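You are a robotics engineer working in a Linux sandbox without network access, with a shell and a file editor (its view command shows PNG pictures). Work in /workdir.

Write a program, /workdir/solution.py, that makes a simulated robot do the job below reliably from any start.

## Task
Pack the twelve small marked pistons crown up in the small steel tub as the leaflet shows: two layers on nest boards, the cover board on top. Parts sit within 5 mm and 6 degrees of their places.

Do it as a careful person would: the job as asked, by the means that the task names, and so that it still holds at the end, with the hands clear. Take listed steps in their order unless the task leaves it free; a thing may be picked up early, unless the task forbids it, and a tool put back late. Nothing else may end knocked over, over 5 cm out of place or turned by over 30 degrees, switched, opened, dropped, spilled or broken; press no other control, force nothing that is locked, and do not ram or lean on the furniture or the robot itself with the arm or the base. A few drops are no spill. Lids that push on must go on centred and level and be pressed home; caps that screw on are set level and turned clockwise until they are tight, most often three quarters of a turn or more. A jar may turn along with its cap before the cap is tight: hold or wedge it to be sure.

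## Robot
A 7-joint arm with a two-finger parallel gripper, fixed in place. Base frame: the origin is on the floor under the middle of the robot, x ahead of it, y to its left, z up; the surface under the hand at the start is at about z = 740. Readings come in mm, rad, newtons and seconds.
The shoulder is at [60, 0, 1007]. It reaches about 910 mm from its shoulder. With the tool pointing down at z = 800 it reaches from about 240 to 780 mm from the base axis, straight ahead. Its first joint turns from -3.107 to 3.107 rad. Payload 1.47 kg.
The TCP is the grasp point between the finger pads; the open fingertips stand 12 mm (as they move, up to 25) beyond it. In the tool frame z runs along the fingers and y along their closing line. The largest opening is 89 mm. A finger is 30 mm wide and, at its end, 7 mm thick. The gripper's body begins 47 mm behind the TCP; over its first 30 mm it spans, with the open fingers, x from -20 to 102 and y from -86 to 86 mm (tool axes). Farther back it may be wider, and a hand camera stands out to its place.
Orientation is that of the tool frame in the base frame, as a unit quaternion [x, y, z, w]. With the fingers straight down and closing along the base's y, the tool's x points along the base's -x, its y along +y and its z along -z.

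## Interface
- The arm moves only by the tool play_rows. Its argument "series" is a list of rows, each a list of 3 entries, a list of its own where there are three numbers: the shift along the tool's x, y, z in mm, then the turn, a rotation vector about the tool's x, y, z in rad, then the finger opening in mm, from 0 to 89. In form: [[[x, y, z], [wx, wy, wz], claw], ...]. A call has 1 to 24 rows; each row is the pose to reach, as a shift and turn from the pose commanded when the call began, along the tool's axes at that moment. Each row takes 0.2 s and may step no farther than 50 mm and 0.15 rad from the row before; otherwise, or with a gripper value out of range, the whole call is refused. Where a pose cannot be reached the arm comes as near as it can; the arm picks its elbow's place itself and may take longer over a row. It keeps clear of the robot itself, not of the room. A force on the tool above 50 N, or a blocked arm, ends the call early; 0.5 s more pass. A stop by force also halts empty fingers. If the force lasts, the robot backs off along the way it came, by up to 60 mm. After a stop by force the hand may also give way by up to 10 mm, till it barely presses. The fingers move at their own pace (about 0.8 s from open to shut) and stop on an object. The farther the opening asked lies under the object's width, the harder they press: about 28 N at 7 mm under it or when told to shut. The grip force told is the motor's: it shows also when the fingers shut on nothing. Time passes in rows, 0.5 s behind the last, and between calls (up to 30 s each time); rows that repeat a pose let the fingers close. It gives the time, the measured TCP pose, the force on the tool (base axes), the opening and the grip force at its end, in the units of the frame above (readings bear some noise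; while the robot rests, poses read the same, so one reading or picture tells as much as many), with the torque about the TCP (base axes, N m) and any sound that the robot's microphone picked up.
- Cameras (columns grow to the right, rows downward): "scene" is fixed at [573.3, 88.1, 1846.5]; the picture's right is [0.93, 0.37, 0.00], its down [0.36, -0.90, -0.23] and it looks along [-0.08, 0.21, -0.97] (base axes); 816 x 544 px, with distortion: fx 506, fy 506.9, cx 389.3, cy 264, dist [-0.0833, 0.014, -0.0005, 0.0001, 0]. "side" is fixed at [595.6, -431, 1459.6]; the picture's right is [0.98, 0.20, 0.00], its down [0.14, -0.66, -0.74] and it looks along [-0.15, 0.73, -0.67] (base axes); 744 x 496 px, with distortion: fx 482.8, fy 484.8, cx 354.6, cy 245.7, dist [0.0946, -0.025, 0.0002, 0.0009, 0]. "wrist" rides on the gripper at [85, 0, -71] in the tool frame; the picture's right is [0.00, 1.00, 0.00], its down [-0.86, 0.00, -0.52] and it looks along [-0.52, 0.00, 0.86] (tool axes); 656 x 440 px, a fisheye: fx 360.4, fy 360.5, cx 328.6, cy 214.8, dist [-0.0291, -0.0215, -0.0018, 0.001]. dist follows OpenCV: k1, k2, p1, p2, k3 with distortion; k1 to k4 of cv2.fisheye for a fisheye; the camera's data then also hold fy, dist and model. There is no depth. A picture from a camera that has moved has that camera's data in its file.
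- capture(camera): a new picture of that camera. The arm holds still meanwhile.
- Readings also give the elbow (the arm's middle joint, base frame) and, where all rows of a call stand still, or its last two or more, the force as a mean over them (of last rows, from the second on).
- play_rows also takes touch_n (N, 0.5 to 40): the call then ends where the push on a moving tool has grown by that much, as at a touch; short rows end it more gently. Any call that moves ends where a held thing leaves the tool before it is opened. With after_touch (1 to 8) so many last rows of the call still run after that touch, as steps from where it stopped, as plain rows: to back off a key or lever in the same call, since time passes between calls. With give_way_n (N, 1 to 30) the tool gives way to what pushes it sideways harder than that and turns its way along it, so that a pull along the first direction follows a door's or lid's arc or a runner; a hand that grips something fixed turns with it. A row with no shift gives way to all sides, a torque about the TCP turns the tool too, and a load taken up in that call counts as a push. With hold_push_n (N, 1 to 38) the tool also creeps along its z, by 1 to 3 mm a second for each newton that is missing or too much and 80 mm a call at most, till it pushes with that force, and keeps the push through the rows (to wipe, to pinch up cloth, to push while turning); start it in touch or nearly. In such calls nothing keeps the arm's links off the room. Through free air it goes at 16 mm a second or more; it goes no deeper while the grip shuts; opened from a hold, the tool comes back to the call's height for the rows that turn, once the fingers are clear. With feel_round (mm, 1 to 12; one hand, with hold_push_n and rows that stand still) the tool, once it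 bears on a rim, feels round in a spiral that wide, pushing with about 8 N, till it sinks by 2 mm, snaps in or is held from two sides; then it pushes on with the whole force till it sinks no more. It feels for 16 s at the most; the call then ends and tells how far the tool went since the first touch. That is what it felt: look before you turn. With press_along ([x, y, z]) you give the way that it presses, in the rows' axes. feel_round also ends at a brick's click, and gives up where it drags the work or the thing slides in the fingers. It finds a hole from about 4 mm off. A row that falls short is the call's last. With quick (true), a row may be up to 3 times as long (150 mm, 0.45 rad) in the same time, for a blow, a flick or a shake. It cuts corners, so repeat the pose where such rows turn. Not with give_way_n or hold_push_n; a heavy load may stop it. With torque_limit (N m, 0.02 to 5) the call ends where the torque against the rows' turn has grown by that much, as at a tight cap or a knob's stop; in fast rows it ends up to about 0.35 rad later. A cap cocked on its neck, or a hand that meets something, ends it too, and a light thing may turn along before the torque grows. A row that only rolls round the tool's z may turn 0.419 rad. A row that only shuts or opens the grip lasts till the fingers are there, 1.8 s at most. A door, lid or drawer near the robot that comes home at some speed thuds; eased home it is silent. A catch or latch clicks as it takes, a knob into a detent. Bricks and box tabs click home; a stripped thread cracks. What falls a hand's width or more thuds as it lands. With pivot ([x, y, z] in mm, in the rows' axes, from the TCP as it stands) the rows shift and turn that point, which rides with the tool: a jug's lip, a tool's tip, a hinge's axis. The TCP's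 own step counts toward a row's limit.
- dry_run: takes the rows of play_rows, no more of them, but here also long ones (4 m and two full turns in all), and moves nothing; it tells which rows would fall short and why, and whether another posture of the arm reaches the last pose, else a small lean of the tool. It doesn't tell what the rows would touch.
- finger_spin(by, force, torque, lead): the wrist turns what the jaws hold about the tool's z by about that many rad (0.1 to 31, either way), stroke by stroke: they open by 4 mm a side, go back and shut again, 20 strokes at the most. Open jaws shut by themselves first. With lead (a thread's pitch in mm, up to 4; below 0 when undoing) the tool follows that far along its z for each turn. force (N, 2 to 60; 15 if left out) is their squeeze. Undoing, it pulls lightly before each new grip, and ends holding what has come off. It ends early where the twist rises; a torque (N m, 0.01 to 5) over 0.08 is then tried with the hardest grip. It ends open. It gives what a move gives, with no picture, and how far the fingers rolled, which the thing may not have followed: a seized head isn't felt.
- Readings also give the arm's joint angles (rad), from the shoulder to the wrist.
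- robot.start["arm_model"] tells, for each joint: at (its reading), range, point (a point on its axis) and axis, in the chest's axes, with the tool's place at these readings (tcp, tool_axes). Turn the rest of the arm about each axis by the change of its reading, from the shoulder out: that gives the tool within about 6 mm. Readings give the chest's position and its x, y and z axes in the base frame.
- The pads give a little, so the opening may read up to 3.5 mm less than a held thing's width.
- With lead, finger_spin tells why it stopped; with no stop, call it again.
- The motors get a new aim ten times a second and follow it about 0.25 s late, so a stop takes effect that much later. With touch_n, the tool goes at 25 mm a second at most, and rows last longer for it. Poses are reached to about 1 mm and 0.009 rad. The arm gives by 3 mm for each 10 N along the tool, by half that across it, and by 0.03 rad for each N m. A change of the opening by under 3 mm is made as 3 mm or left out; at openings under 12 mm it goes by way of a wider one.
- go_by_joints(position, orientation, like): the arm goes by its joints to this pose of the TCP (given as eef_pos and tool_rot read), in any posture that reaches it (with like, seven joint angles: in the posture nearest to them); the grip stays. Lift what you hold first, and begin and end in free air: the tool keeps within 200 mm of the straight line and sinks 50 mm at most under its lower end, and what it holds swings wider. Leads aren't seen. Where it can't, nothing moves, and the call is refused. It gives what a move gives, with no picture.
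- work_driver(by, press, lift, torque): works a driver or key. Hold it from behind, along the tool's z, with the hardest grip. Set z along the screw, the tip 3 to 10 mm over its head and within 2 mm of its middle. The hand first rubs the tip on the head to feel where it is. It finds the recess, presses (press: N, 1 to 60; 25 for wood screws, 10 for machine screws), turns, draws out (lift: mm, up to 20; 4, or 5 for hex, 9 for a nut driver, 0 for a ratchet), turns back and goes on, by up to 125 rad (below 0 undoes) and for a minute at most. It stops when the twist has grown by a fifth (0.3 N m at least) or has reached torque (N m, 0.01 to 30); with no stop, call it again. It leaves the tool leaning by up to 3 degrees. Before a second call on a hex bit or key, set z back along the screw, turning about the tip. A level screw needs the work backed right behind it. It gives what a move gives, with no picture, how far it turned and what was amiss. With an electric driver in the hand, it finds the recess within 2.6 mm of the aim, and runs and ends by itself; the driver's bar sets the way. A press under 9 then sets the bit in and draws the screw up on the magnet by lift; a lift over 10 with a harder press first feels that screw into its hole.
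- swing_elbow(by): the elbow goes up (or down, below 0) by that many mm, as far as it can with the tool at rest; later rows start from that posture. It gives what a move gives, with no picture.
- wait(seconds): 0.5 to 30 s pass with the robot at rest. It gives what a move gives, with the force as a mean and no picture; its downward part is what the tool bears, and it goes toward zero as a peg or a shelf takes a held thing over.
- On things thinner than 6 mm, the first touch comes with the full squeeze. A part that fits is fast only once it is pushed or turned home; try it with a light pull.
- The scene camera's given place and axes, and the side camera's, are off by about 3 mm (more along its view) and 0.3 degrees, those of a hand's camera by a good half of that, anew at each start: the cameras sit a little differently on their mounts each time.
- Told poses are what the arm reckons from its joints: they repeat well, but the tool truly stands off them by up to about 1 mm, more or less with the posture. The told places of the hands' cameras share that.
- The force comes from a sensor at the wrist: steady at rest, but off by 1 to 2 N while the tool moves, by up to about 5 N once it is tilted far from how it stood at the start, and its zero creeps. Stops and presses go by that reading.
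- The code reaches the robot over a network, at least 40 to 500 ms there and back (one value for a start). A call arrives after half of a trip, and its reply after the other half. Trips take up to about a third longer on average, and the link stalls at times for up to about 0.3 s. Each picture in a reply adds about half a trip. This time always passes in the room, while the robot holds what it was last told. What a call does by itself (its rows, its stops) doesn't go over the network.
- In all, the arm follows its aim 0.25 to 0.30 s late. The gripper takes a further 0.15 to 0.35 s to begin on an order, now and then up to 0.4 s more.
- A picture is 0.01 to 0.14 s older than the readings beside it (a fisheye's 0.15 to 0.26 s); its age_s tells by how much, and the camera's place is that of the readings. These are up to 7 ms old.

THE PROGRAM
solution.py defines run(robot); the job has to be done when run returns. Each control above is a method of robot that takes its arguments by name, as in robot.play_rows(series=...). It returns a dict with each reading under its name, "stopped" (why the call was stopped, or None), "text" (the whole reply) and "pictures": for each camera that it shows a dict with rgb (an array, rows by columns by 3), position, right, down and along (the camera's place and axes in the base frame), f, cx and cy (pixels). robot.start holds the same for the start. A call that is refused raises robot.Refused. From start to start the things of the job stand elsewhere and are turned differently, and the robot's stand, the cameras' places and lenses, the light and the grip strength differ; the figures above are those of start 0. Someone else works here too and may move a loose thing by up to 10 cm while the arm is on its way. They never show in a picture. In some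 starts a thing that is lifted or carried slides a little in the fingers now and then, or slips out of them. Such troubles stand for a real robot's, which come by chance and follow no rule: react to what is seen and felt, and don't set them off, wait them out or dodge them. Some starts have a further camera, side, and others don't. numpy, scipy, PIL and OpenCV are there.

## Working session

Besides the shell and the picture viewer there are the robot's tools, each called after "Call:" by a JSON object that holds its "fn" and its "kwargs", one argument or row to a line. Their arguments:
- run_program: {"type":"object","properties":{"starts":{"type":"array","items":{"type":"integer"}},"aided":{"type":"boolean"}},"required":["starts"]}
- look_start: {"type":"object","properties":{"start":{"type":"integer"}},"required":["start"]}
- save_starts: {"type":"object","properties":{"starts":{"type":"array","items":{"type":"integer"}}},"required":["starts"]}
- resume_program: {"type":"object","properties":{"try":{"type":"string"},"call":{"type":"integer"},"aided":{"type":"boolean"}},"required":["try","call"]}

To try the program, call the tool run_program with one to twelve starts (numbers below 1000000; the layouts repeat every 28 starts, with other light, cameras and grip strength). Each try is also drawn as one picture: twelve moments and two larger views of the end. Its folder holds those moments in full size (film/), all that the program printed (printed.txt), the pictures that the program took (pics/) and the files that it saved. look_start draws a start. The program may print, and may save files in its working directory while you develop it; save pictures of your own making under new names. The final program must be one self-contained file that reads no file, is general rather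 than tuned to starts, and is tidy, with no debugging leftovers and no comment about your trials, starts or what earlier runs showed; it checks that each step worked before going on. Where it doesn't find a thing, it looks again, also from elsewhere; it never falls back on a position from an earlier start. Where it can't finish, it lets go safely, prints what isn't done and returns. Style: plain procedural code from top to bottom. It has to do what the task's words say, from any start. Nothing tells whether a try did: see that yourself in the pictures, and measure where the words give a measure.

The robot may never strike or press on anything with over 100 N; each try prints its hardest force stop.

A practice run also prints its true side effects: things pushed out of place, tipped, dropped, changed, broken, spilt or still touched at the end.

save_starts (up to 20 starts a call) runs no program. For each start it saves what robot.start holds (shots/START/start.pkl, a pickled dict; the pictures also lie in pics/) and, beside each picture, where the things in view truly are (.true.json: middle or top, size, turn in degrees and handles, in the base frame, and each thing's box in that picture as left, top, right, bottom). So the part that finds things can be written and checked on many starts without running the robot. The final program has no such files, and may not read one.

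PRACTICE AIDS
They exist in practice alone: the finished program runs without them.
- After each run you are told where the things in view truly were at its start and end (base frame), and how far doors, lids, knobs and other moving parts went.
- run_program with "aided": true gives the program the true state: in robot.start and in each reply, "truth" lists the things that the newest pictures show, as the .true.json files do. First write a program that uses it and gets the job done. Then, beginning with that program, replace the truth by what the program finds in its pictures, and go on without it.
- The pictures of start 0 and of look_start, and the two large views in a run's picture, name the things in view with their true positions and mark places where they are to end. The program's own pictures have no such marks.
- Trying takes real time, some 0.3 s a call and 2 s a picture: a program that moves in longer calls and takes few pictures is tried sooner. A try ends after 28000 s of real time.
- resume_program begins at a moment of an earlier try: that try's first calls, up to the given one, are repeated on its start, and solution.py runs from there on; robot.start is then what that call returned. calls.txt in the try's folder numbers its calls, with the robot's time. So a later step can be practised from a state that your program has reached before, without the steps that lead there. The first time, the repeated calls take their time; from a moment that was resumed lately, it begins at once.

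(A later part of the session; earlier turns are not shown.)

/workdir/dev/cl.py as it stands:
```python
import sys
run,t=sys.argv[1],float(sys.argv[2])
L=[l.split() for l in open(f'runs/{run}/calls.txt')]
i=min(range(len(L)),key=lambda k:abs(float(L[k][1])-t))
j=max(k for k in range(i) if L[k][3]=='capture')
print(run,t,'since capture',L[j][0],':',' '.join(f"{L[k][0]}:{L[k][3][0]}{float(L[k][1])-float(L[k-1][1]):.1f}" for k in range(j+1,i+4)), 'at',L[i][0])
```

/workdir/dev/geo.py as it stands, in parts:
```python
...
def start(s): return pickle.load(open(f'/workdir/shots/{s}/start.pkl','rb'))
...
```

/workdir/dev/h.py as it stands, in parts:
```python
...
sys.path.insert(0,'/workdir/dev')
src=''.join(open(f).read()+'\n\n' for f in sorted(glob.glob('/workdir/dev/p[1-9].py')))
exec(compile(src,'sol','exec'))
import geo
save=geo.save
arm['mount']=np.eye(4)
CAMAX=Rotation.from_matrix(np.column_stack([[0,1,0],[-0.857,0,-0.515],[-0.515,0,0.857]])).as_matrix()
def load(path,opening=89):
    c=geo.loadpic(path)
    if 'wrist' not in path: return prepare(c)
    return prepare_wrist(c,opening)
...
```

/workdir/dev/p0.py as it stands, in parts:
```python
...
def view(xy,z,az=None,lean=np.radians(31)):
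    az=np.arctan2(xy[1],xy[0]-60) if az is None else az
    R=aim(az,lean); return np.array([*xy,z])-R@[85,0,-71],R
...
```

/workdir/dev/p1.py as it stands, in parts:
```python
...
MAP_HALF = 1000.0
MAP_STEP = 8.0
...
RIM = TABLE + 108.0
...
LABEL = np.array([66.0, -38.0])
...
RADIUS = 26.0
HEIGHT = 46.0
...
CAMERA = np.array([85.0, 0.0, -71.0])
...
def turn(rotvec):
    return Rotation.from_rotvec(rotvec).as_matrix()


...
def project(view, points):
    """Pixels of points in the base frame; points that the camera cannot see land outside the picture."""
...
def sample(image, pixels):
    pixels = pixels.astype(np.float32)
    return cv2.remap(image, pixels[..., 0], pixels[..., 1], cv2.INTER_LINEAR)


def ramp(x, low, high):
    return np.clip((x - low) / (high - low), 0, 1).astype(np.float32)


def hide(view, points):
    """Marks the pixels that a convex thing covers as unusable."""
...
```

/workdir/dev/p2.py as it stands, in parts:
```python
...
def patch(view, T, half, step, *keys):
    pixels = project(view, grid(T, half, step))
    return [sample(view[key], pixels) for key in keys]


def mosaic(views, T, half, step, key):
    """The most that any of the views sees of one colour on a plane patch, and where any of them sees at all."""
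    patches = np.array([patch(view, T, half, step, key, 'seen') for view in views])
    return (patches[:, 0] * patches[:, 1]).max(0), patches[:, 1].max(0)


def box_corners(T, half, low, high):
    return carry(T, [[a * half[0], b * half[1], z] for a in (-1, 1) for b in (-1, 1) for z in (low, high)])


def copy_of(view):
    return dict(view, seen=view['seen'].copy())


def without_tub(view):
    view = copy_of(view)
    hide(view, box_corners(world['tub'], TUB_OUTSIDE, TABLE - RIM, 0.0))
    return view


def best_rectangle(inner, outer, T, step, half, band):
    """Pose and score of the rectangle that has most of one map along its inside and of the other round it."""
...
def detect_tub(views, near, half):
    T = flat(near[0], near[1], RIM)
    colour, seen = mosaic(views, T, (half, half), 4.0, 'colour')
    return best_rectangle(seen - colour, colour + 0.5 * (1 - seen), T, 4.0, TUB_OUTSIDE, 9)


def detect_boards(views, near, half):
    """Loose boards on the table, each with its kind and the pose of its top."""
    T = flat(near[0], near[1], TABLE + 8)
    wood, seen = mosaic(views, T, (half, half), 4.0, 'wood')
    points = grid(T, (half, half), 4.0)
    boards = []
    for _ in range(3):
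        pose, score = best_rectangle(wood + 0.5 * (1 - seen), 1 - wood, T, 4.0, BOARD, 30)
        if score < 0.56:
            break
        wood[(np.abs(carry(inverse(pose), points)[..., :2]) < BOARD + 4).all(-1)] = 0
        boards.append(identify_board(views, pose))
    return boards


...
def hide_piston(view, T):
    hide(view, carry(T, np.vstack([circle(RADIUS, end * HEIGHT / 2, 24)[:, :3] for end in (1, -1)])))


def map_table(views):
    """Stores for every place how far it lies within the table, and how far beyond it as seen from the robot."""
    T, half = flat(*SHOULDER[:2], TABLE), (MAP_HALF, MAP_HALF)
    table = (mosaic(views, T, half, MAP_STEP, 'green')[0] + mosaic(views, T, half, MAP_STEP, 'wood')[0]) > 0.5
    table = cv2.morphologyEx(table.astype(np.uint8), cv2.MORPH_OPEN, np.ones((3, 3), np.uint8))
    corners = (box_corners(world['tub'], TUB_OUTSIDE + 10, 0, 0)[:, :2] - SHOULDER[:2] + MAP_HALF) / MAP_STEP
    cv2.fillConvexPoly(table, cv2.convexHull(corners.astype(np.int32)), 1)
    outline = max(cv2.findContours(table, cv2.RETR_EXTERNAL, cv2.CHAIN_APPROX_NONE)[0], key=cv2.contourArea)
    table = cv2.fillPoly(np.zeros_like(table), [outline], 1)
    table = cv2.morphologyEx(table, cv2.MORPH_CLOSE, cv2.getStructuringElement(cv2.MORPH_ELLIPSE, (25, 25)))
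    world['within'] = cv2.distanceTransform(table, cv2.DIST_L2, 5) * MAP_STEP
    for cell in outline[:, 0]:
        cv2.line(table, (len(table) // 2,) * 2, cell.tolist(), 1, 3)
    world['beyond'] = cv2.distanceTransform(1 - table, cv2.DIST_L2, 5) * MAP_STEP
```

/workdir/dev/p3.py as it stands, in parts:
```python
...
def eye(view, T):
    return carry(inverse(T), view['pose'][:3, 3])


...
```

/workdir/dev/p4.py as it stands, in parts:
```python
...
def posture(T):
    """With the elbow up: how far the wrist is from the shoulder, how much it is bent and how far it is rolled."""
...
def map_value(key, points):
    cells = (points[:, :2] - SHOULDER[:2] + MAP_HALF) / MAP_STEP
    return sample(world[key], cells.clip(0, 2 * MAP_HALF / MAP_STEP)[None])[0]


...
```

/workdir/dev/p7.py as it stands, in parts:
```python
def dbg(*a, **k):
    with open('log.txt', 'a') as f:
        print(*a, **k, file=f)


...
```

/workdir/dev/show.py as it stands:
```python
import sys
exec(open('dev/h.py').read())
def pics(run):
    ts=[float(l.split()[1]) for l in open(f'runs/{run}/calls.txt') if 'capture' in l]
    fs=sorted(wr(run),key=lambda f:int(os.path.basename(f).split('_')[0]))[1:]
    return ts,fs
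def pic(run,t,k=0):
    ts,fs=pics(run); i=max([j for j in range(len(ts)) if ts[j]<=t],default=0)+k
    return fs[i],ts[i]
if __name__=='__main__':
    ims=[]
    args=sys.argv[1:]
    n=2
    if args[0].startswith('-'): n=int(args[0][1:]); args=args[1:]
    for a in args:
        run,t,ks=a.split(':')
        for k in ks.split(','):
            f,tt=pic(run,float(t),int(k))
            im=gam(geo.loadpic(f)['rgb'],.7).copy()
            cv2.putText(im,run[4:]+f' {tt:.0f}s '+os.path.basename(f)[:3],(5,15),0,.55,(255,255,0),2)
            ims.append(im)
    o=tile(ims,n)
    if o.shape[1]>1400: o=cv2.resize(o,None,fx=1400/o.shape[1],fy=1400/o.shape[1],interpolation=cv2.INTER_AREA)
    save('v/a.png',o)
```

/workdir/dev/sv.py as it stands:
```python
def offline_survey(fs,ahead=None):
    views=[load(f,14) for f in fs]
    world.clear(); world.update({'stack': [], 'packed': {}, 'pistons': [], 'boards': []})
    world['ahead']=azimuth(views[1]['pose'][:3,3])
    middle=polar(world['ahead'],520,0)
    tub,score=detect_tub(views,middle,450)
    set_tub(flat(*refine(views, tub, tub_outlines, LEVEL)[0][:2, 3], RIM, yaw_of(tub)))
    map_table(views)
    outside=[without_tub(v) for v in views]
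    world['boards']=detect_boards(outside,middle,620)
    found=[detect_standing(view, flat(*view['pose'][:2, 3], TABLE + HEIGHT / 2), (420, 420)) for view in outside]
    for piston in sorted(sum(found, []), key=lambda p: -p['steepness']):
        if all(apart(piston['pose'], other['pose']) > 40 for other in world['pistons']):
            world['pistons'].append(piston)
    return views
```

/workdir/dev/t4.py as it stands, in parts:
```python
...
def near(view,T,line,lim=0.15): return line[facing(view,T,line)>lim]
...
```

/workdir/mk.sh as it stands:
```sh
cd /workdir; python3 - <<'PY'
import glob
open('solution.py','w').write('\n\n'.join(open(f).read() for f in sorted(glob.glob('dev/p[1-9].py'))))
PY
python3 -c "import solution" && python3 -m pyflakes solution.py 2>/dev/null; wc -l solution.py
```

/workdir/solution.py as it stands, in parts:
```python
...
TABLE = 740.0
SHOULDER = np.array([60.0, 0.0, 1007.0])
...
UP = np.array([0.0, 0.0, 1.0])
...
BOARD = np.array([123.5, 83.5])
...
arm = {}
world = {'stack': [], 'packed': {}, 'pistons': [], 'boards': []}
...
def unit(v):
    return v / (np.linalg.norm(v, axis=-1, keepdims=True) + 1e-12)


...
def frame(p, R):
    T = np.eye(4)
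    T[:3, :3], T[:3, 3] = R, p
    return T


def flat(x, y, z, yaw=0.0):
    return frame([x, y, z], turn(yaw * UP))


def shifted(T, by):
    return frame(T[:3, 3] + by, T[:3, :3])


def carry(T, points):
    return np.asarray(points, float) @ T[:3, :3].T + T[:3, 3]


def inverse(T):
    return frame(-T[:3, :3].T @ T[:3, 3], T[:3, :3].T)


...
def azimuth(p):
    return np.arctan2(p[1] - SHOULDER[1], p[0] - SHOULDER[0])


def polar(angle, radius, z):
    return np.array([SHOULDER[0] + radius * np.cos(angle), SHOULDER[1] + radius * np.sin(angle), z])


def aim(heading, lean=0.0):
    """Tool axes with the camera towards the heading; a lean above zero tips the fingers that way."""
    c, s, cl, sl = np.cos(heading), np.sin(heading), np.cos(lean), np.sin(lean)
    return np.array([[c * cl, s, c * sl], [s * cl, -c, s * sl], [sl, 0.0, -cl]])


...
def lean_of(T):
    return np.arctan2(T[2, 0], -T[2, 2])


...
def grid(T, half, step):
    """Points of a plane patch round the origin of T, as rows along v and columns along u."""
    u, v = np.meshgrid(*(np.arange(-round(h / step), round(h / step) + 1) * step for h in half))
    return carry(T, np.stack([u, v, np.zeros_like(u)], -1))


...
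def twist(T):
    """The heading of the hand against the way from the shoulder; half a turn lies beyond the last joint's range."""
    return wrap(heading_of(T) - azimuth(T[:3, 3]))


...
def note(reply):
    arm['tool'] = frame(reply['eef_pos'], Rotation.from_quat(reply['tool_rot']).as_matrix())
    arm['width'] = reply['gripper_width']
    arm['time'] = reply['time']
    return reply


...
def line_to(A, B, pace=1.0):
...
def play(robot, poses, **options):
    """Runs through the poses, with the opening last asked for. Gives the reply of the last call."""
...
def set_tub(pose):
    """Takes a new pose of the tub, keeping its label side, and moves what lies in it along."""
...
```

Call:
{"fn": "run_program", "kwargs": {
  "starts": [30,35]
}}

```text
start 30: the program ran to its end; ended at 971 s after 359 calls; force stops 0; side effects: none; picture: runs/014_start30/film.png
truly, at the start (base frame, mm): 
truly, at the end (base frame, mm): 
end 2 4 ['the nest board is not where it was', 'no piston can be taken and turned', 'no piston can be taken and turned', 'no piston can be taken and turned', 'no piston can be taken and turned', 'no piston can be taken and turned', 'no piston can be taken and turned']

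start 35: the program ran to its end; ended at 829 s after 339 calls; force stops 0; side effects: none; picture: runs/014_start35/film.png
truly, at the start (base frame, mm): small steel tub middle [549.0, 395.0, 794.0], turned -60.0 degrees; nest board middle [315.0, 590.0, 758.0], turned -48.0 degrees; small marked piston middle [134.0, 519.0, 763.0], turned -56.0 degrees; small marked piston middle [191.0, 462.0, 763.0], turned 19.0 degrees; small marked piston middle [269.0, 400.0, 763.0], turned 42.0 degrees; small marked piston middle [70.0, 453.0, 763.0], turned 100.0 degrees; small marked piston middle [117.0, 386.0, 763.0], turned 140.0 degrees; small marked piston middle [195.0, 336.0, 763.0], turned -167.0 degrees; nest board middle [752.0, 162.0, 758.0], turned -56.0 degrees; small marked piston middle [535.0, 118.0, 763.0], turned 37.0 degrees; small marked piston middle [604.0, 48.0, 763.0], turned 82.0 degrees; small marked piston middle [660.0, -8.0, 763.0], turned 129.0 degrees; small marked piston middle [456.0, 45.0, 763.0], turned 176.0 degrees; small marked piston middle [522.0, -16.0, 763.0], turned -111.0 degrees; small marked piston middle [605.0, -78.0, 763.0], turned 71.0 degrees; cover board middle [359.0, 229.0, 754.0], turned 137.0 degrees
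truly, at the end (base frame, mm): small steel tub middle [549.0, 395.0, 794.0], turned -60.0 degrees; nest board middle [551.0, 396.0, 762.0], turned -60.0 degrees; small marked piston middle [629.0, 346.0, 770.0], turned 155.0 degrees; small marked piston middle [586.0, 416.0, 770.0], turned -27.0 degrees; small marked piston middle [516.0, 376.0, 770.0], turned 13.0 degrees; small marked piston middle [584.0, 418.0, 819.0], turned -73.0 degrees; small marked piston middle [474.0, 449.0, 819.0], turned 141.0 degrees; small marked piston middle [542.0, 489.0, 819.0], turned 50.0 degrees; nest board middle [550.0, 398.0, 811.0], turned 120.0 degrees; small marked piston middle [558.0, 304.0, 770.0], turned -52.0 degrees; small marked piston middle [626.0, 349.0, 819.0], turned 130.0 degrees; small marked piston middle [545.0, 488.0, 770.0], turned -126.0 degrees; small marked piston middle [556.0, 308.0, 819.0], turned -21.0 degrees; small marked piston middle [515.0, 377.0, 819.0], turned -127.0 degrees; small marked piston middle [474.0, 447.0, 770.0], turned -95.0 degrees; cover board middle [550.0, 394.0, 856.0], turned -59.0 degrees
end 3 0 []
```

```bash
cd /workdir && ls runs/014_start30 | head -5 | tr '\n' ' '; grep -v '^    \[' runs/014_start30/log.txt | grep -v '^$' | cut -c1-150| tail -22 | head -14; grep -E 'short|REFUSED|reach' runs/014_start3[05]/trace.txt | cut -c1-420 | head; python3 dev/show.py -2 014_start30:970:-7,-5,-3,-2
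```

```text
calls.txt film film.png log.txt pics nest: lean 8 width 6.0 share 1.00
  in hand 0.84 [ 0.2  0.3 -1.4] [ 0.  -0.  -0.3]
  in hand 0.85 [-0.   0.  -0.1] [ 0.1  0.1 -0. ]
  left 1.7 miss 0.9
nest: share 0.98 miss 1.3 [ 0.1 -0.5 -0.9]
pocket 0 lean 0 tw -21  hand 0.75 [-1.   0.   0.1] [0.1 0.8 0. ] pocket 0.95 [-0.8  0.5] left 0.5 [-0.3 -0. ] 
pocket 1 lean 0 tw -14  hand 0.79 [-1.9 -0.5  0.1] [ 0.1  0.8 -0. ] pocket 1.00 [-0.1 -0.5] left 4.5 [0.1 0.4] FEEL stopped in row 2: it sank and bear
prepare down [ 633. -125.] [576. -63.] -65
pocket 2 lean 0 tw -26  hand 0.90 [-1.1  0.2 -0.4] [0.2 0.8 0. ] pocket 0.95 [-0.5  0.6] left 4.1 [ 0.5 -0.2] FEEL None [-3.7 -1.  -1.8] 
prepare down [675. -24.] [679. -26.] 90
pocket 3 lean 5 tw -21  hand 0.85 [-1.2  0.2 -0.1] [0.2 0.7 0. ] pocket 0.97 [ 0.5 -0.1] left -0.1 [-0.3  0. ] 
Trouble: 695.2 no piston can be taken and turned
1 loose boards and 0 loose pistons in 8 views
Trouble: 746.3 no piston can be taken and turned
runs/014_start30/trace.txt:125 play let_go>travel>glide t365.2 [851.9, 423.7, 954.7] h-0 l81 w33.1 F[-0.1, -0.4, -0.2] e[320.0, 141.0, 970.0] n10 miss[-1.4, -0.9, 0.9] ['out of reach, approached as far as the arm can: row 4 (row 4: the arm is stretched; short by 2.0 mm and 0.122 rad)']
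runs/014_start30/trace.txt:126 play survey>look_down>travel>glide t366.9 [850.7, 423.2, 955.7] h-0 l82 w14.4 F[-0.1, -0.5, 0.1] e[319.0, 140.0, 962.0] n17 miss[490.9, -42.3, -189.7] ['out of reach, approached as far as the arm can: row 1 (row 1: the arm is stretched; short by 4.0 mm and 0.087 rad)']
runs/014_start30/trace.txt:128 play survey>look_down>travel>glide t368.2 [850.2, 422.9, 955.3] h-0 l83 w14.4 F[0.0, -0.9, -0.4] e[319.0, 140.0, 960.0] n14 miss[286.4, 148.5, -190.1] ['out of reach, approached as far as the arm can: row 1 (row 1: the arm is stretched; short by 2.0 mm and 0.087 rad)']
runs/014_start30/trace.txt:130 play survey>look_down>travel>glide t369.7 [848.5, 421.8, 956.0] h-0 l84 w14.4 F[-0.2, -0.4, -0.2] e[317.0, 139.0, 951.0] n17 miss[214.8, 422.6, -189.4] ['out of reach, approached as far as the arm can: row 1 (row 1: the arm is stretched; short by 2.0 mm and 0.087 rad)']
```

View /workdir/v/a.png

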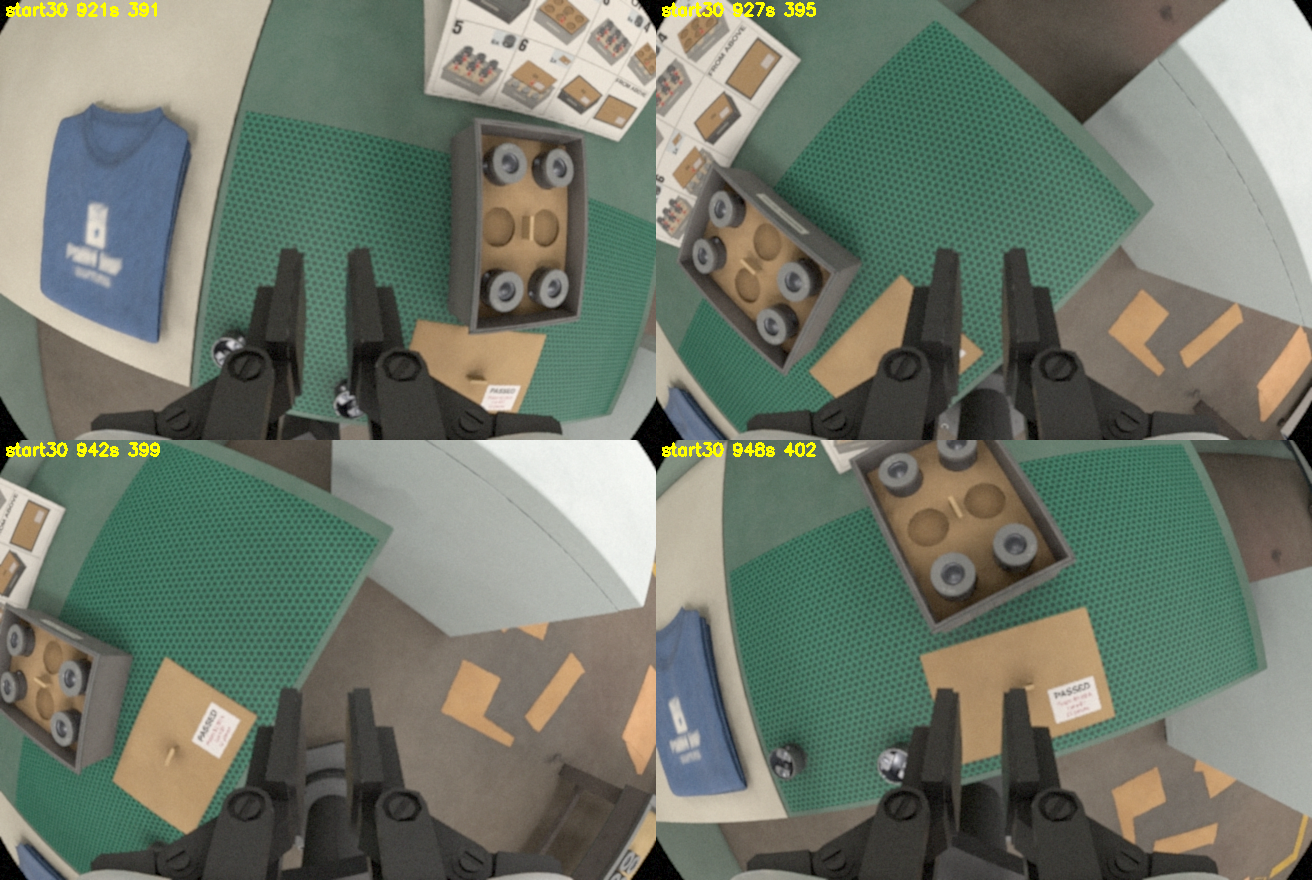

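```bash
cd /workdir && python3 dev/cl.py 012_start30 505.3; python3 dev/cl.py 012_start35 690.9; cat dev/p[1-5].py > solution.py; cat >> solution.py <<'E'

def run(robot):
    note(robot.start); arm.update(opening=69.0,load=None)
    T=arm['tool']; print(np.round(T[:3,3]),'r',np.linalg.norm(T[:2,3]-SHOULDER[:2]),'tw',np.degrees(twist(T)),'lean',np.degrees(lean_of(T)),robot.start['joint angles'],robot.start['elbow'])
    print(robot.start['text'][-300:])
    az=azimuth(T[:3,3])
    def go(G):
        r=play(robot,line_to(arm['tool'],G)); 
        return r,[x for x in r['text'].split('\n') if 'short' in x]
    for tw in (0,-90,-140,90,140):
        go(frame(polar(az,450,900),aim(az+np.radians(tw))))
        for r_ in (360,330,300,270,240):
            r,s=go(frame(polar(az,r_,900),aim(az+np.radians(tw))))
            if s or r['stopped']: print(tw,r_,s,r['stopped'],r['joint angles']); break
        else: print(tw,'ok',r['joint angles'])
        go(frame(polar(az,450,900),aim(az+np.radians(tw))))
E
```

```text
012_start30 505.3 since capture 199 : 200:p1.2 201:p1.1 202:p1.2 203:p1.4 204:p3.5 at 201
012_start35 690.9 since capture 283 : 284:p1.2 285:p1.1 286:p3.6 287:p1.9 288:p2.5 at 285
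```

Call:
{"fn": "resume_program", "kwargs": {
  "try": "012_start30",
  "call": 198
}}

```text
start 30: the program ran to its end; ended at 535 s after 20 calls; force stops 0; side effects: none; picture: runs/015_start30/film.png
truly, at the start (base frame, mm): 
truly, at the end (base frame, mm): 
[276. 274. 940.] r 349.2153490326563 tw -5.72253167060775 lean 9.416456016731372 [2.121, 2.033, -2.339, 2.485, 1.442, 2.311, -0.983] [-52.9, 257.1, 908.9]
 257.1, 908.9]
out of reach, approached as far as the arm can: row 9 (row 9: the arm would meet the robot's body; short by 38.0 mm and 0.087 rad)
joints allow a turn about the tool's z of: [4.014, 0.0]
chest position: [0.0, 0.1, 1007.1]
chest axes: [[1.0, 0.0, 0.0], [0.0, 1.0, 0.0], [0.0, 0.0, 1.0]]
0 330 ["out of reach, approached as far as the arm can: row 1 (row 1: the arm would meet the robot's body; short by 10.0 mm and 0.0 rad)"] None [2.142, 2.046, -2.211, 2.442, 1.415, 2.337, -1.101]
-90 330 ["out of reach, approached as far as the arm can: row 1 (row 1: the arm would meet the robot's body; short by 9.0 mm and 0.0 rad)"] None [2.135, 2.056, -2.22, 2.44, 1.415, 2.349, 0.464]
-140 330 ["out of reach, approached as far as the arm can: row 1 (row 1: the arm would meet the robot's body; short by 9.0 mm and 0.0 rad)"] None [2.129, 2.054, -2.22, 2.438, 1.417, 2.354, 1.34]
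90 330 ["out of reach, approached as far as the arm can: row 1 (row 1: the arm would meet the robot's body; short by 9.0 mm and 0.0 rad)"] None [2.136, 2.049, -2.217, 2.438, 1.415, 2.346, -2.679]
140 360 ["out of reach, approached as far as the arm can: row 1 (row 1: the arm would meet the robot's body; short by 30.0 mm and 0.105 rad)"] None [2.077, 1.738, -2.033, 2.101, 1.482, 2.046, -3.058]
```

```bash
cd /workdir && sh mk.sh && cat > dev/elb.py <<'E'
import re,sys,numpy as np
S=np.array([60,0,1007.])
for run in sys.argv[1:]:
    out=[]
    for l in open(f'runs/{run}/trace.txt'):
        m=re.search(r'^(\d+) \w+ (\S*) t([\d.]+) (\[.*?\]) h(\S+) l(\S+) .* e(\[.*?\])',l)
        if not m or 'look_into_tub' not in l: continue
        p=np.array(eval(m[4])); e=np.array(eval(m[7]))-S
        d=p-S; d[2]=0; d/=np.linalg.norm(d); side=np.cross([0,0,1],d)
        out.append(f"{m[1]}:{e@side:.0f}/{e[2]:.0f}")
    print(run,' '.join(out))
E
python3 dev/elb.py 014_start30 014_start35; sed -n 120,140p runs/014_start30/trace.txt | cut -c1-150
```

```text
1402 solution.py
014_start30 25:-8/297 39:-6/297 53:-16/297 66:-14/297 79:-54/292 92:-17/297 106:-23/296 120:-33/295 142:5/297 156:9/297 169:9/297 183:10/297 207:-39/295 221:-44/294 245:11/297 258:7/297 278:8/297 298:9/297 318:9/297 338:10/297 358:11/297
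014_start35 20:8/297 34:18/297 47:53/293 61:-33/296 62:-31/296 76:-78/287 89:-34/294 90:-65/290 104:82/286 117:99/280 132:-36/295 145:-43/294 158:-51/293 182:85/285 195:-96/281 208:-98/280 232:-167/244 246:-110/276 270:-34/295 271:-22/297 285:-69/289 309:16/297 310:8/297 323:9/297 338:61/291
120 play inspect_tub>look_into_tub>look_down>travel>glide t356.3 [525.4, 292.0, 1030.6] h-2 l31 w57.4 F[-0.3, -0.7, -0.3] e[97.0, -16.0, 1302.0] n16 m
121 capt inspect_tub>look_into_tub>look_down>look
122 play pack_board>look_down>travel>glide t361.4 [853.4, 424.8, 956.8] h0 l68 w26.2 F[0.1, -0.9, 0.4] e[311.0, 160.0, 1022.0] n12 miss[-0.0, 0.1, 1.4
123 capt pack_board>look_down>look
124 play let_go>set_fingers t363.4 [853.3, 424.6, 953.8] h0 l68 w33.1 F[0.0, -0.8, 0.1] e[311.0, 159.0, 1021.0] n1 miss[-0.1, -0.2, -3.0]
125 play let_go>travel>glide t365.2 [851.9, 423.7, 954.7] h-0 l81 w33.1 F[-0.1, -0.4, -0.2] e[320.0, 141.0, 970.0] n10 miss[-1.4, -0.9, 0.9] ['out of 
126 play survey>look_down>travel>glide t366.9 [850.7, 423.2, 955.7] h-0 l82 w14.4 F[-0.1, -0.5, 0.1] e[319.0, 140.0, 962.0] n17 miss[490.9, -42.3, -18
127 capt survey>look_down>look
128 play survey>look_down>travel>glide t368.2 [850.2, 422.9, 955.3] h-0 l83 w14.4 F[0.0, -0.9, -0.4] e[319.0, 140.0, 960.0] n14 miss[286.4, 148.5, -19
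129 capt survey>look_down>look
130 play survey>look_down>travel>glide t369.7 [848.5, 421.8, 956.0] h-0 l84 w14.4 F[-0.2, -0.4, -0.2] e[317.0, 139.0, 951.0] n17 miss[214.8, 422.6, -1
131 capt survey>look_down>look
132 play survey>look_down>travel>glide t374.1 [770.0, 143.5, 1146.4] h0 l31 w14.4 F[-0.4, -0.8, -0.4] e[246.0, 42.0, 1235.0] n11 miss[0.5, 0.7, 1.0]
133 capt survey>look_down>look
134 play survey>look_down>travel>glide t378.1 [489.4, -109.6, 1147.0] h-0 l31 w14.4 F[0.1, -1.1, -0.4] e[-43.0, -11.0, 1286.0] n12 miss[-0.4, 0.8, 1.6
135 capt survey>look_down>look
136 play survey>look_down>travel>glide t387.2 [423.0, 197.0, 1144.8] h0 l31 w14.4 F[-0.1, -0.8, -0.1] e[-57.0, -52.0, 1276.0] n10 miss[-0.3, -0.9, -0.
137 capt survey>look_down>look
138 play survey>look_down>travel>glide t395.1 [179.3, 427.6, 1145.5] h-0 l31 w14.4 F[-0.2, -0.7, 0.0] e[-21.0, -74.0, 1284.0] n11 miss[0.0, 0.2, 0.1]
139 capt survey>look_down>look
140 play survey>look_down>travel>glide t403.3 [525.4, 529.0, 1144.1] h0 l31 w14.4 F[0.1, -0.6, -0.4] e[184.0, 114.0, 1253.0] n11 miss[0.3, 0.9, -1.3]
```

```bash
cd /workdir && cat dev/p[1-5].py > solution.py; cat >> solution.py <<'E'

def run(robot):
    note(robot.start); arm.update(opening=40.0,load=None)
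    T=arm['tool']; print(np.round(T[:3,3]),'tw',np.degrees(twist(T)),'lean',np.degrees(lean_of(T)),robot.start['joint angles'],robot.start['elbow'],robot.start['force'])
    print(robot.start['text'][-330:])
    for k in range(3):
        T=arm['tool']
        r=play(robot,[shifted(T,-4.5*(j+1)*UP) for j in range(3)],touch_n=5)
        print(r['eef_pos'],r['force'],r['stopped'],[x for x in r['text'].split('\n') if 'short' in x])
E
```

```text
(no output)
```

Call:
{"fn": "resume_program", "kwargs": {
  "try": "012_start35",
  "call": 284
}}

```text
start 35: the program ran to its end; ended at 694 s after 3 calls; force stops 0; side effects: lot piston10 is still touched; picture: runs/016_start35/film.png
truly, at the start (base frame, mm): small steel tub middle [549.0, 395.0, 794.0], turned -60.0 degrees; nest board middle [315.0, 590.0, 758.0], turned -48.0 degrees; small marked piston middle [134.0, 519.0, 763.0], turned -56.0 degrees; small marked piston middle [191.0, 462.0, 763.0], turned 19.0 degrees; small marked piston middle [269.0, 400.0, 763.0], turned 42.0 degrees; small marked piston middle [70.0, 453.0, 763.0], turned 100.0 degrees; small marked piston middle [117.0, 386.0, 763.0], turned 140.0 degrees; small marked piston middle [195.0, 336.0, 763.0], turned -167.0 degrees; nest board middle [752.0, 162.0, 758.0], turned -56.0 degrees; small marked piston middle [535.0, 118.0, 763.0], turned 37.0 degrees; small marked piston middle [604.0, 48.0, 763.0], turned 82.0 degrees; small marked piston middle [660.0, -8.0, 763.0], turned 129.0 degrees; small marked piston middle [456.0, 45.0, 763.0], turned 176.0 degrees; small marked piston middle [522.0, -16.0, 763.0], turned -111.0 degrees; small marked piston middle [605.0, -78.0, 763.0], turned 71.0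 degrees; cover board middle [359.0, 229.0, 754.0], turned 137.0 degrees
truly, at the end (base frame, mm): small steel tub middle [549.0, 395.0, 794.0], turned -60.0 degrees; nest board middle [550.0, 396.0, 762.0], turned -60.0 degrees; small marked piston middle [626.0, 346.0, 770.0], turned 155.0 degrees; small marked piston middle [586.0, 416.0, 770.0], turned -25.0 degrees; small marked piston middle [515.0, 376.0, 770.0], turned 12.0 degrees; small marked piston middle [70.0, 453.0, 763.0], turned 100.0 degrees; small marked piston middle [473.0, 447.0, 819.0], turned 141.0 degrees; small marked piston middle [558.0, 304.0, 819.0], turned 54.0 degrees; nest board middle [550.0, 396.0, 811.0], turned 120.0 degrees; small marked piston middle [557.0, 304.0, 770.0], turned -53.0 degrees; small marked piston middle [626.0, 346.0, 819.0], turned 130.0 degrees; small marked piston middle [544.0, 486.0, 770.0], turned -126.0 degrees; small marked piston middle [544.0, 487.0, 819.0], turned -109.0 degrees; small marked piston middle [547.0, 393.0, 859.0], turned -128.0 degrees; small marked piston middle [474.0, 445.0, 770.0], turned -94.0 degrees; cover board middle [359.0, 229.0, 754.0], turned 137.0 degrees
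[547. 393. 926.] tw -8.67957540573399 lean -0.25123405996057274 [3.06, -1.171, -1.614, 1.288, -1.173, 1.644, 0.682] [334.1, 29.9, 1119.0] [0.4, -0.2, -0.9]
 0.682]
elbow: [334.1, 29.9, 1119.0]
out of reach, approached as far as the arm can: row 1 (row 1: joint 1 at its end (1 is at the shoulder); short by 24.0 mm and 0.0 rad)
joints allow a turn about the tool's z of: [2.269, -3.665]
chest position: [0.1, -0.0, 1007.1]
chest axes: [[1.0, 0.0, 0.0], [0.0, 1.0, 0.0], [0.0, 0.0, 1.0]]
[547.4, 393.6, 911.7] [0.6, -0.3, -0.8] None []
[547.8, 393.9, 898.0] [0.3, -0.2, -0.7] None []
[547.6, 393.6, 884.8] [0.1, 0.0, -0.9] None []
```

```bash
cd /workdir && sh mk.sh
```

```text
1402 solution.py
```

```bash
cd /workdir && wc -l solution.py dev/p?.py && python3 - <<'E'
p=open('dev/p2.py').read()
p=p.replace('''def box_corners(''','''def blend(views, T, half, step, key):
    """Like a mosaic, but each place is taken mostly from the views that look at it most steeply."""
    points = grid(T, half, step)
    patches = np.array([patch(view, T, half, step, key, 'seen') for view in views])
    weights = patches[:, 1] * [unit(view['pose'][:3, 3] - points)[..., 2] ** 12 for view in views]
    return (patches[:, 0] * weights).sum(0) / (weights.sum(0) + 1e-12), patches[:, 1].max(0)


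def box_corners(''',1)
p=p.replace("""    wood, seen = mosaic(views, T, (half, half), 4.0, 'wood')
    points""","""    wood, seen = blend(views, T, (half, half), 4.0, 'wood')
    points""")
open('dev/p2.py','w').write(p)
E
cat > dev/t10.py <<'E'
exec(open('dev/show.py').read().split('if __name__')[0]); exec(open('dev/sv.py').read())
for s in range(28,40):
    run=f'012_start{s}'
    ts,fs=pics(run)
    n0=int(open(f'runs/{run}/log.txt').readline().split()[-2])
    for n in sorted({3,n0}):
        views=[load(f,14) for f in fs[:n]]
        world.pop('tub',None); world['ahead']=azimuth(views[1]['pose'][:3,3]); middle=polar(world['ahead'],520,0)
        tub,ts_=detect_tub(views,middle,450); set_tub(tub)
        outside=[without_tub(v) for v in views]
        T=flat(middle[0],middle[1],TABLE+8)
        wood,seen=blend(outside,T,(620,620),4.0,'wood')
        w=wood.copy(); pts=grid(T,(620,620),4.0); sc=[]
        for k in range(4):
            pose,score=best_rectangle(w+0.5*(1-seen),1-w,T,4.0,BOARD,30); sc.append(round(float(score),2))
            w[(np.abs(carry(inverse(pose), pts)[..., :2]) < BOARD + 4).all(-1)] = 0
        print(s,n,round(float(ts_),2),sc,end=' | ')
    print()
E
python3 dev/t10.py
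```

```text
  1402 solution.py
    20 dev/p0.py
   211 dev/p1.py
   147 dev/p2.py
   161 dev/p3.py
   238 dev/p4.py
   144 dev/p5.py
   414 dev/p6.py
    75 dev/p7.py
  2812 total
28 3 0.7 [0.96, 0.91, 0.75, 0.53] | 28 5 0.67 [0.95, 0.9, 0.84, 0.5] | 
29 3 0.88 [0.91, 0.9, 0.81, 0.5] | 29 6 0.87 [0.92, 0.9, 0.86, 0.5] | 
30 3 0.81 [0.86, 0.85, 0.77, 0.5] | 30 8 0.92 [0.88, 0.87, 0.86, 0.5] | 
31 3 0.88 [0.94, 0.93, 0.73, 0.5] | 31 6 0.86 [0.94, 0.93, 0.84, 0.5] | 
32 3 0.78 [0.76, 0.75, 0.74, 0.51] | 32 8 0.87 [0.84, 0.79, 0.77, 0.5] | 
33 3 0.63 [0.93, 0.87, 0.75, 0.52] | 33 5 0.57 [0.93, 0.87, 0.81, 0.5] | 
34 3 0.67 [0.94, 0.91, 0.83, 0.5] | 34 5 0.71 [0.94, 0.9, 0.82, 0.52] | 
35 3 0.86 [0.88, 0.87, 0.7, 0.52] | 35 6 0.93 [0.88, 0.87, 0.85, 0.5] | 
36 3 0.8 [0.9, 0.83, 0.78, 0.5] | 36 8 0.93 [0.9, 0.85, 0.82, 0.5] | 
37 3 0.94 [0.92, 0.9, 0.82, 0.5] | 37 6 0.94 [0.93, 0.9, 0.84, 0.5] | 
38 3 0.72 [0.94, 0.89, 0.87, 0.5] | 
39 3 0.67 [0.91, 0.91, 0.8, 0.5] | 
```

```bash
cd /workdir && cat > dev/t11.py <<'E'
exec(open('dev/show.py').read().split('if __name__')[0])
base=load(pics('012_start28')[1][0],14)
def fake(a,r,roll,h=1250):
    lens=polar(a,r,h); R=aim(a+roll,np.radians(31)); T=frame(lens-R@CAMERA,R)
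    v=dict(base,pose=T@arm['camera']); return v,T
def vis(v,pts):
    ok=np.ones(len(pts),bool)
    for ang in np.arange(0,6.28,0.785):
        q=project(v,pts+31*np.array([np.cos(ang),np.sin(ang),0]))
        ok&=sample(v['seen'],q[None])[0]>0.9
    return ok*unit(v['pose'][:3,3]-pts)[:,2]
A=np.arange(-0.9,0.91,0.06); Rr=np.arange(300,901,40)
pts=np.array([polar(a,r,786) for r in Rr for a in A])
def show(L):
    best=np.zeros(len(pts))
    for a,r,roll in L:
        v,T=fake(a,r,roll); best=np.maximum(best,vis(v,pts)); print((a,r,roll),np.round(posture(T),2),end='; ')
    print()
    for r,row in list(zip(Rr,best.reshape(len(Rr),-1)))[::-1]:
        print(r,''.join('#' if x>0.87 else '+' if x>0.77 else '.' if x>0 else ' ' for x in row[::-1]))
show([(0.5,590,0),(0,610,0),(-0.5,610,0)])
show([(0.3,480,1.3),(0,600,0),(-0.3,520,-1.3)])
show([(0.3,460,1.4),(0.45,600,0),(0,610,0),(-0.45,620,0),(-0.3,480,-1.4)])
for r in (700,740,780,820):
    for h in (1060,1140,1250):
        for l in (31,45):
            lens=polar(0,r,h); R=aim(0,np.radians(l)); print(r,h,l,np.round(posture(frame(lens-R@CAMERA,R)),2)[:2],end=' | ')
    print()
E
python3 dev/t11.py
```

```text
(0.5, 590, 0) [476.72   0.85   0.  ]; (0, 610, 0) [492.05   0.85   0.  ]; (-0.5, 610, 0) [492.05   0.85  -0.  ]; 
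900 ..+++.....+++++.++++++++++++++.
860 .+++++++++++++###+++++####+++++
820 ++++######++#######+########+++
780 +++##########################++
740 ++############################+
700 +#############################+
660 ###############################
620 ###############################
580 #####+++#######+#######+++#####
540 ###.++++#######+#######++++.###
500 ###.++++###.###++##.###++++.###
460 ##..+++++#..###++#+..#+++++...#
420                 +++            
380                                
340                                
300                                
(0.3, 480, 1.3) [524.49   1.57   1.65]; (0, 600, 0) [484.34   0.85   0.  ]; (-0.3, 520, -1.3) [552.25   1.57  -1.62]; 
900    .......++++...+++++......   
860   .......++++++#+++++++++....  
820  .....++++++#######+++++++.... 
780 .....++++++###########++++.....
740 .....++++###############++.....
700 ....++####################+....
660 ....+######################+...
620 ...+########################+..
580 ..+##########     ##########++.
540 ++##########       ##########++
500 +##########         #########++
460 +##########          ########++
420 +#########          #########++
380 +##########       ###########++
340 +###########################+++
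300 ++#########################++++
(0.3, 460, 1.4) [525.28   1.63   1.74]; (0.45, 600, 0) [484.34   0.85  -0.  ]; (0, 610, 0) [492.05   0.85   0.  ]; (-0.45, 620, 0) [499.84   0.86  -0.  ]; (-0.3, 480, -1.4) [538.8    1.63  -1.72]; 
900 ...+++....+++++.+++++++++++++..
860 .++++++##+++++###++++####+++++.
820 +++++######+###############++++
780 +++#########################+++
740 ++###########################++
700 ++###########################++
660 +#############################+
620 +#############################+
580 +##############+##############+
540 ##############################+
500 +##########.###+##++##########+
460 +##########.+##+#+++.#########+
420 ##########           #########+
380 ##########         ###########+
340 ############   ###############+
300 +############################++
700 1060 31 [4.8662e+02 4.1000e-01] | 700 1060 45 [4.6607e+02 1.0000e-02] | 700 1140 31 [512.39   0.61] | 700 1140 45 [4.8352e+02 2.1000e-01] | 700 1250 31 [564.67   0.92] | 700 1250 45 [5.2677e+02 5.0000e-01] | 
740 1060 31 [5.2546e+02 4.7000e-01] | 740 1060 45 [5.0572e+02 8.0000e-02] | 740 1140 31 [549.41   0.67] | 740 1140 45 [5.2185e+02 2.7000e-01] | 740 1250 31 [598.47   0.99] | 740 1250 45 [5.6216e+02 5.6000e-01] | 
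780 1060 31 [5.6446e+02 5.6000e-01] | 780 1060 45 [5.4543e+02 1.6000e-01] | 780 1140 31 [586.82   0.76] | 780 1140 45 [5.6042e+02 3.4000e-01] | 780 1250 31 [632.98   1.12] | 780 1250 45 [598.13   0.64] | 
820 1060 31 [603.59   0.67] | 820 1060 45 [5.8517e+02 2.7000e-01] | 820 1140 31 [624.56   0.89] | 820 1140 45 [5.9917e+02 4.5000e-01] | 820 1250 31 [668.12   1.29] | 820 1250 45 [634.58   0.78] | 
```

```bash
cd /workdir && python3 - <<'E'
p=open('dev/p2.py').read()
p=p.replace("if score < 0.56:","if score < 0.6:")
p=p.replace('''def map_table(views):''','''def stray_rays(view, T, half, step):
    """Rays through a plane patch, weighted 1 where something unknown covers table or board and -1 where nothing does."""
    points, lens, rest = grid(T, half, step), view['pose'][:3, 3], copy_of(view)

    def level(z):
        return lens + (points - lens) * (z - lens[2]) / (T[2, 3] - lens[2])

    for thing in world['boards'] + world['pistons'] + list(world['packed'].values()):
        if thing['kind'] == 'cover':
            hide(rest, box_corners(thing['pose'] @ flat(*LABEL, 0), (40, 30), 0, 0))
        elif thing['kind'] != 'nest':
            hide_piston(rest, thing['pose'])
    bare = patch(without_tub(rest), T, half, step, 'seen')[0] * (map_value('within', level(TABLE)) > 10)
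    for board in world['stack'][-1:]:
        inside = [(np.abs(carry(inverse(board['pose']), level(z))[..., :2]) < BOARD - 3).all(-1)
                  for z in (RIM, board['pose'][2, 3])]
        bare = np.maximum(bare, patch(rest, T, half, step, 'seen')[0] * inside[0] * inside[1])
    colour, seen = patch(view, T, half, step, 'colour', 'seen')
    return points, unit(points - lens), bare * ramp(colour, 0.5, 0.1) - seen * ramp(colour, 0.5, 0.9)


def rays_meet(points, rays, middles, axes):
    """For each of the supposed pistons and each ray, whether the ray meets the piston."""
    slope, height = axes @ rays.T + 1e-6, axes @ points.T - (axes * middles).sum(1, keepdims=True)
    ahead = (points * rays).sum(1) - middles @ rays.T
    square = (points ** 2).sum(1) - 2 * middles @ points.T + (middles ** 2).sum(1, keepdims=True)
    centre, span = -height / slope, HEIGHT / 2 / np.abs(slope)
    t = np.clip((height * slope - ahead) / (1.0001 - slope ** 2), centre - span, centre + span)
    return square + t * (2 * ahead + t) - (height + t * slope) ** 2 < RADIUS ** 2


def resting_height(axis):
    """How high a piston's middle is above its lowest point."""
    return HEIGHT / 2 * np.abs(axis[..., 2]) + RADIUS * np.hypot(axis[..., 0], axis[..., 1])


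def fit_fallen(views, near):
    """The pose of a piston, however it lies, that best explains the grey round a point, and how well it does."""
    found = [stray_rays(view, flat(*near), (54, 54), 3.0) for view in views]
    points, rays, weights = (np.concatenate([f[k][f[2] != 0] for f in found]).astype(np.float32) for k in range(3))
    chance = np.random.default_rng(0)
    middles, axes = np.zeros((1, 3)), UP[None]
    for spread in 12.0 * 0.78 ** np.arange(13):
        parents = np.arange(500) % len(middles)
        middles = np.vstack([middles, middles[parents] + chance.normal(0, spread, (500, 3))])
        axes = np.vstack([axes, unit(axes[parents] + chance.normal(0, spread ** 1.5 / 16, (500, 3)))])
        middles[:, 2] = np.maximum(middles[:, 2], TABLE + resting_height(axes) - near[2])
        met = rays_meet(points - np.float32(near), rays, np.float32(middles), np.float32(axes))
        best = np.argsort(0.3 * middles[:, 2] - met @ weights)[:int(4 + 5 * spread)]
        middles, axes, met = middles[best], axes[best], met[best[0]]
    x, y, z = axes[0] * np.sign(axes[0, 2] + 1e-9)
    pose = flat(*near + middles[0], np.arctan2(y, x)) @ frame(np.zeros(3), turn([0, np.arccos(min(z, 1.0)), 0]))
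    return pose, weights[met].sum() / max(weights.clip(0).sum(), 150)


def detect_fallen(views, T, half, count):
    """Adds up to so many pistons that are not yet known and lie near a plane patch."""
    r = np.linalg.norm(grid(np.eye(4), (52, 52), 4.0), axis=-1)
    disc, ring = r < 21, (r > 40) & (r < 52)
    stray = np.float32(sum(stray_rays(view, T, half, 4.0)[2] for view in views))
    score = cv2.filter2D(stray, -1, disc / disc.sum()) - 2 * cv2.filter2D(stray.clip(0), -1, ring / ring.sum())
    points, wished = grid(T, half, 4.0), len(world['pistons']) + count
    for _ in range(count + 3):
        if score.max() < 0.4 or len(world['pistons']) >= wished:
            break
        point = points[np.unravel_index(score.argmax(), score.shape)]
        score[np.linalg.norm(points - point, axis=-1) < 45] = 0
        pose, quality = fit_fallen(sorted(views, key=lambda v: np.linalg.norm(v['pose'][:3, 3] - point))[:5], point)
        dbg('fallen?', np.round(point), np.round(pose[:3, 3]), np.round(pose[:3, 2], 2), round(float(quality), 2))
        if quality > 0.55:
            world['pistons'].append({'kind': 'fallen', 'pose': pose})


def map_table(views):''',1)
open('dev/p2.py','w').write(p)
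p=open('dev/p4.py').read()
p=p.replace('''    cells = (points[:, :2] - SHOULDER[:2] + MAP_HALF) / MAP_STEP
    return sample(world[key], cells.clip(0, 2 * MAP_HALF / MAP_STEP)[None])[0]''','''    cells = (points[..., :2] - SHOULDER[:2] + MAP_HALF) / MAP_STEP
    return sample(world[key], cells.clip(0, 2 * MAP_HALF / MAP_STEP).reshape(len(cells), -1, 2)).reshape(cells.shape[:-1])''')
open('dev/p4.py','w').write(p)
h=open('dev/h.py').read()
h=h.replace("p[1-9].py","p[1-6].py").replace("import geo\n","import geo\ndbg=print\n")
open('dev/h.py','w').write(h)
E
cat > dev/t12.py <<'E'
exec(open('dev/show.py').read().split('if __name__')[0]); exec(open('dev/sv.py').read())
for run,t in (('012_start28',1008),('012_start29',1020),('014_start30',970),('012_start32',975),('012_start33',1008)):
    ts,fs=pics(run)
    fs=fs[-9:-1]
    views=offline_survey(fs)
    world['pistons']=[]
    t0=time.time(); print(run)
    detect_fallen(views,flat(*polar(world['ahead'],560,TABLE+RADIUS)),(520,520),3)
    print('  ',len(world['pistons']),round(time.time()-t0,1))
E
python3 dev/t12.py
```

```text
012_start28
fallen? [619.  77. 766.] [619.  81. 768.] [-0.3  -0.95  0.07] 0.91
fallen? [ 87. 521. 766.] [ 96. 518. 766.] [-1.    0.01  0.02] 0.86
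fallen? [843. 489. 766.] [834. 496. 775.] [ 0.32 -0.67  0.67] 0.46
fallen? [919. 569. 766.] [884. 562. 806.] [-0.75 -0.35  0.56] 0.53
fallen? [803. 513. 766.] [776. 545. 775.] [-0.63  0.34  0.7 ] 0.36
fallen? [747. 725. 766.] [720. 734. 773.] [-0.27 -0.91  0.32] 0.47
   2 10.1
012_start29
fallen? [132. 500. 766.] [134. 496. 766.] [-0.96 -0.27  0.  ] 0.92
fallen? [884. 400. 766.] [877. 408. 775.] [ 0.25 -0.73  0.63] 0.5
fallen? [808. 648. 766.] [783. 647. 787.] [ 0.91 -0.41  0.08] 0.46
fallen? [848. 428. 766.] [823. 458. 775.] [-0.64  0.41  0.65] 0.36
fallen? [964. 468. 766.] [928. 470. 812.] [-0.8  -0.21  0.56] 0.5
fallen? [876. 556. 766.] [859. 543. 798.] [-0.51 -0.08  0.86] 0.46
   1 8.9
014_start30
fallen? [920. 331. 766.] [922. 336. 771.] [0.69 0.66 0.29] 0.45
fallen? [160. 411. 766.] [158. 408. 774.] [0.06 0.08 0.99] 0.94
fallen? [852. 395. 766.] [834. 402. 784.] [ 0.41 -0.59  0.69] 0.46
fallen? [800. 451. 766.] [780. 442. 798.] [-0.62  0.52  0.59] 0.46
fallen? [628. 575. 766.] [636. 577. 777.] [-0.44 -0.83  0.34] 0.54
fallen? [924. 487. 766.] [894. 476. 804.] [-0.6  -0.63  0.49] 0.51
   1 9.4
012_start32
fallen? [769. 510. 766.] [769. 517. 770.] [ 0.6  -0.79  0.15] 0.48
fallen? [497. 782. 766.] [505. 767. 773.] [ 0.31 -0.86  0.41] 0.62
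fallen? [765. -54. 766.] [779. -47. 774.] [0.43 0.74 0.52] 0.51
fallen? [733. 698. 766.] [716. 671. 817.] [ 0.22 -0.8   0.55] 0.45
fallen? [645. 654. 766.] [638. 639. 796.] [-0.55  0.35  0.76] 0.5
fallen? [641. 766. 766.] [666. 736. 786.] [-0.59  0.08  0.81] 0.43
   1 8.7
012_start33
fallen? [866. 406. 766.] [869. 410. 771.] [ 0.32 -0.92  0.25] 0.46
fallen? [638. 682. 766.] [644. 702. 768.] [-0.54 -0.84  0.11] 0.45
fallen? [822.  74. 766.] [827.  74. 773.] [0.2  0.46 0.86] 0.46
fallen? [814. 486. 766.] [802. 497. 775.] [ 0.24 -0.64  0.73] 0.48
fallen? [954. 462. 766.] [915. 469. 815.] [-0.71  0.62  0.35] 0.55
fallen? [834. 438. 766.] [815. 471. 774.] [-0.61  0.54  0.57] 0.35
   1 11.4
```

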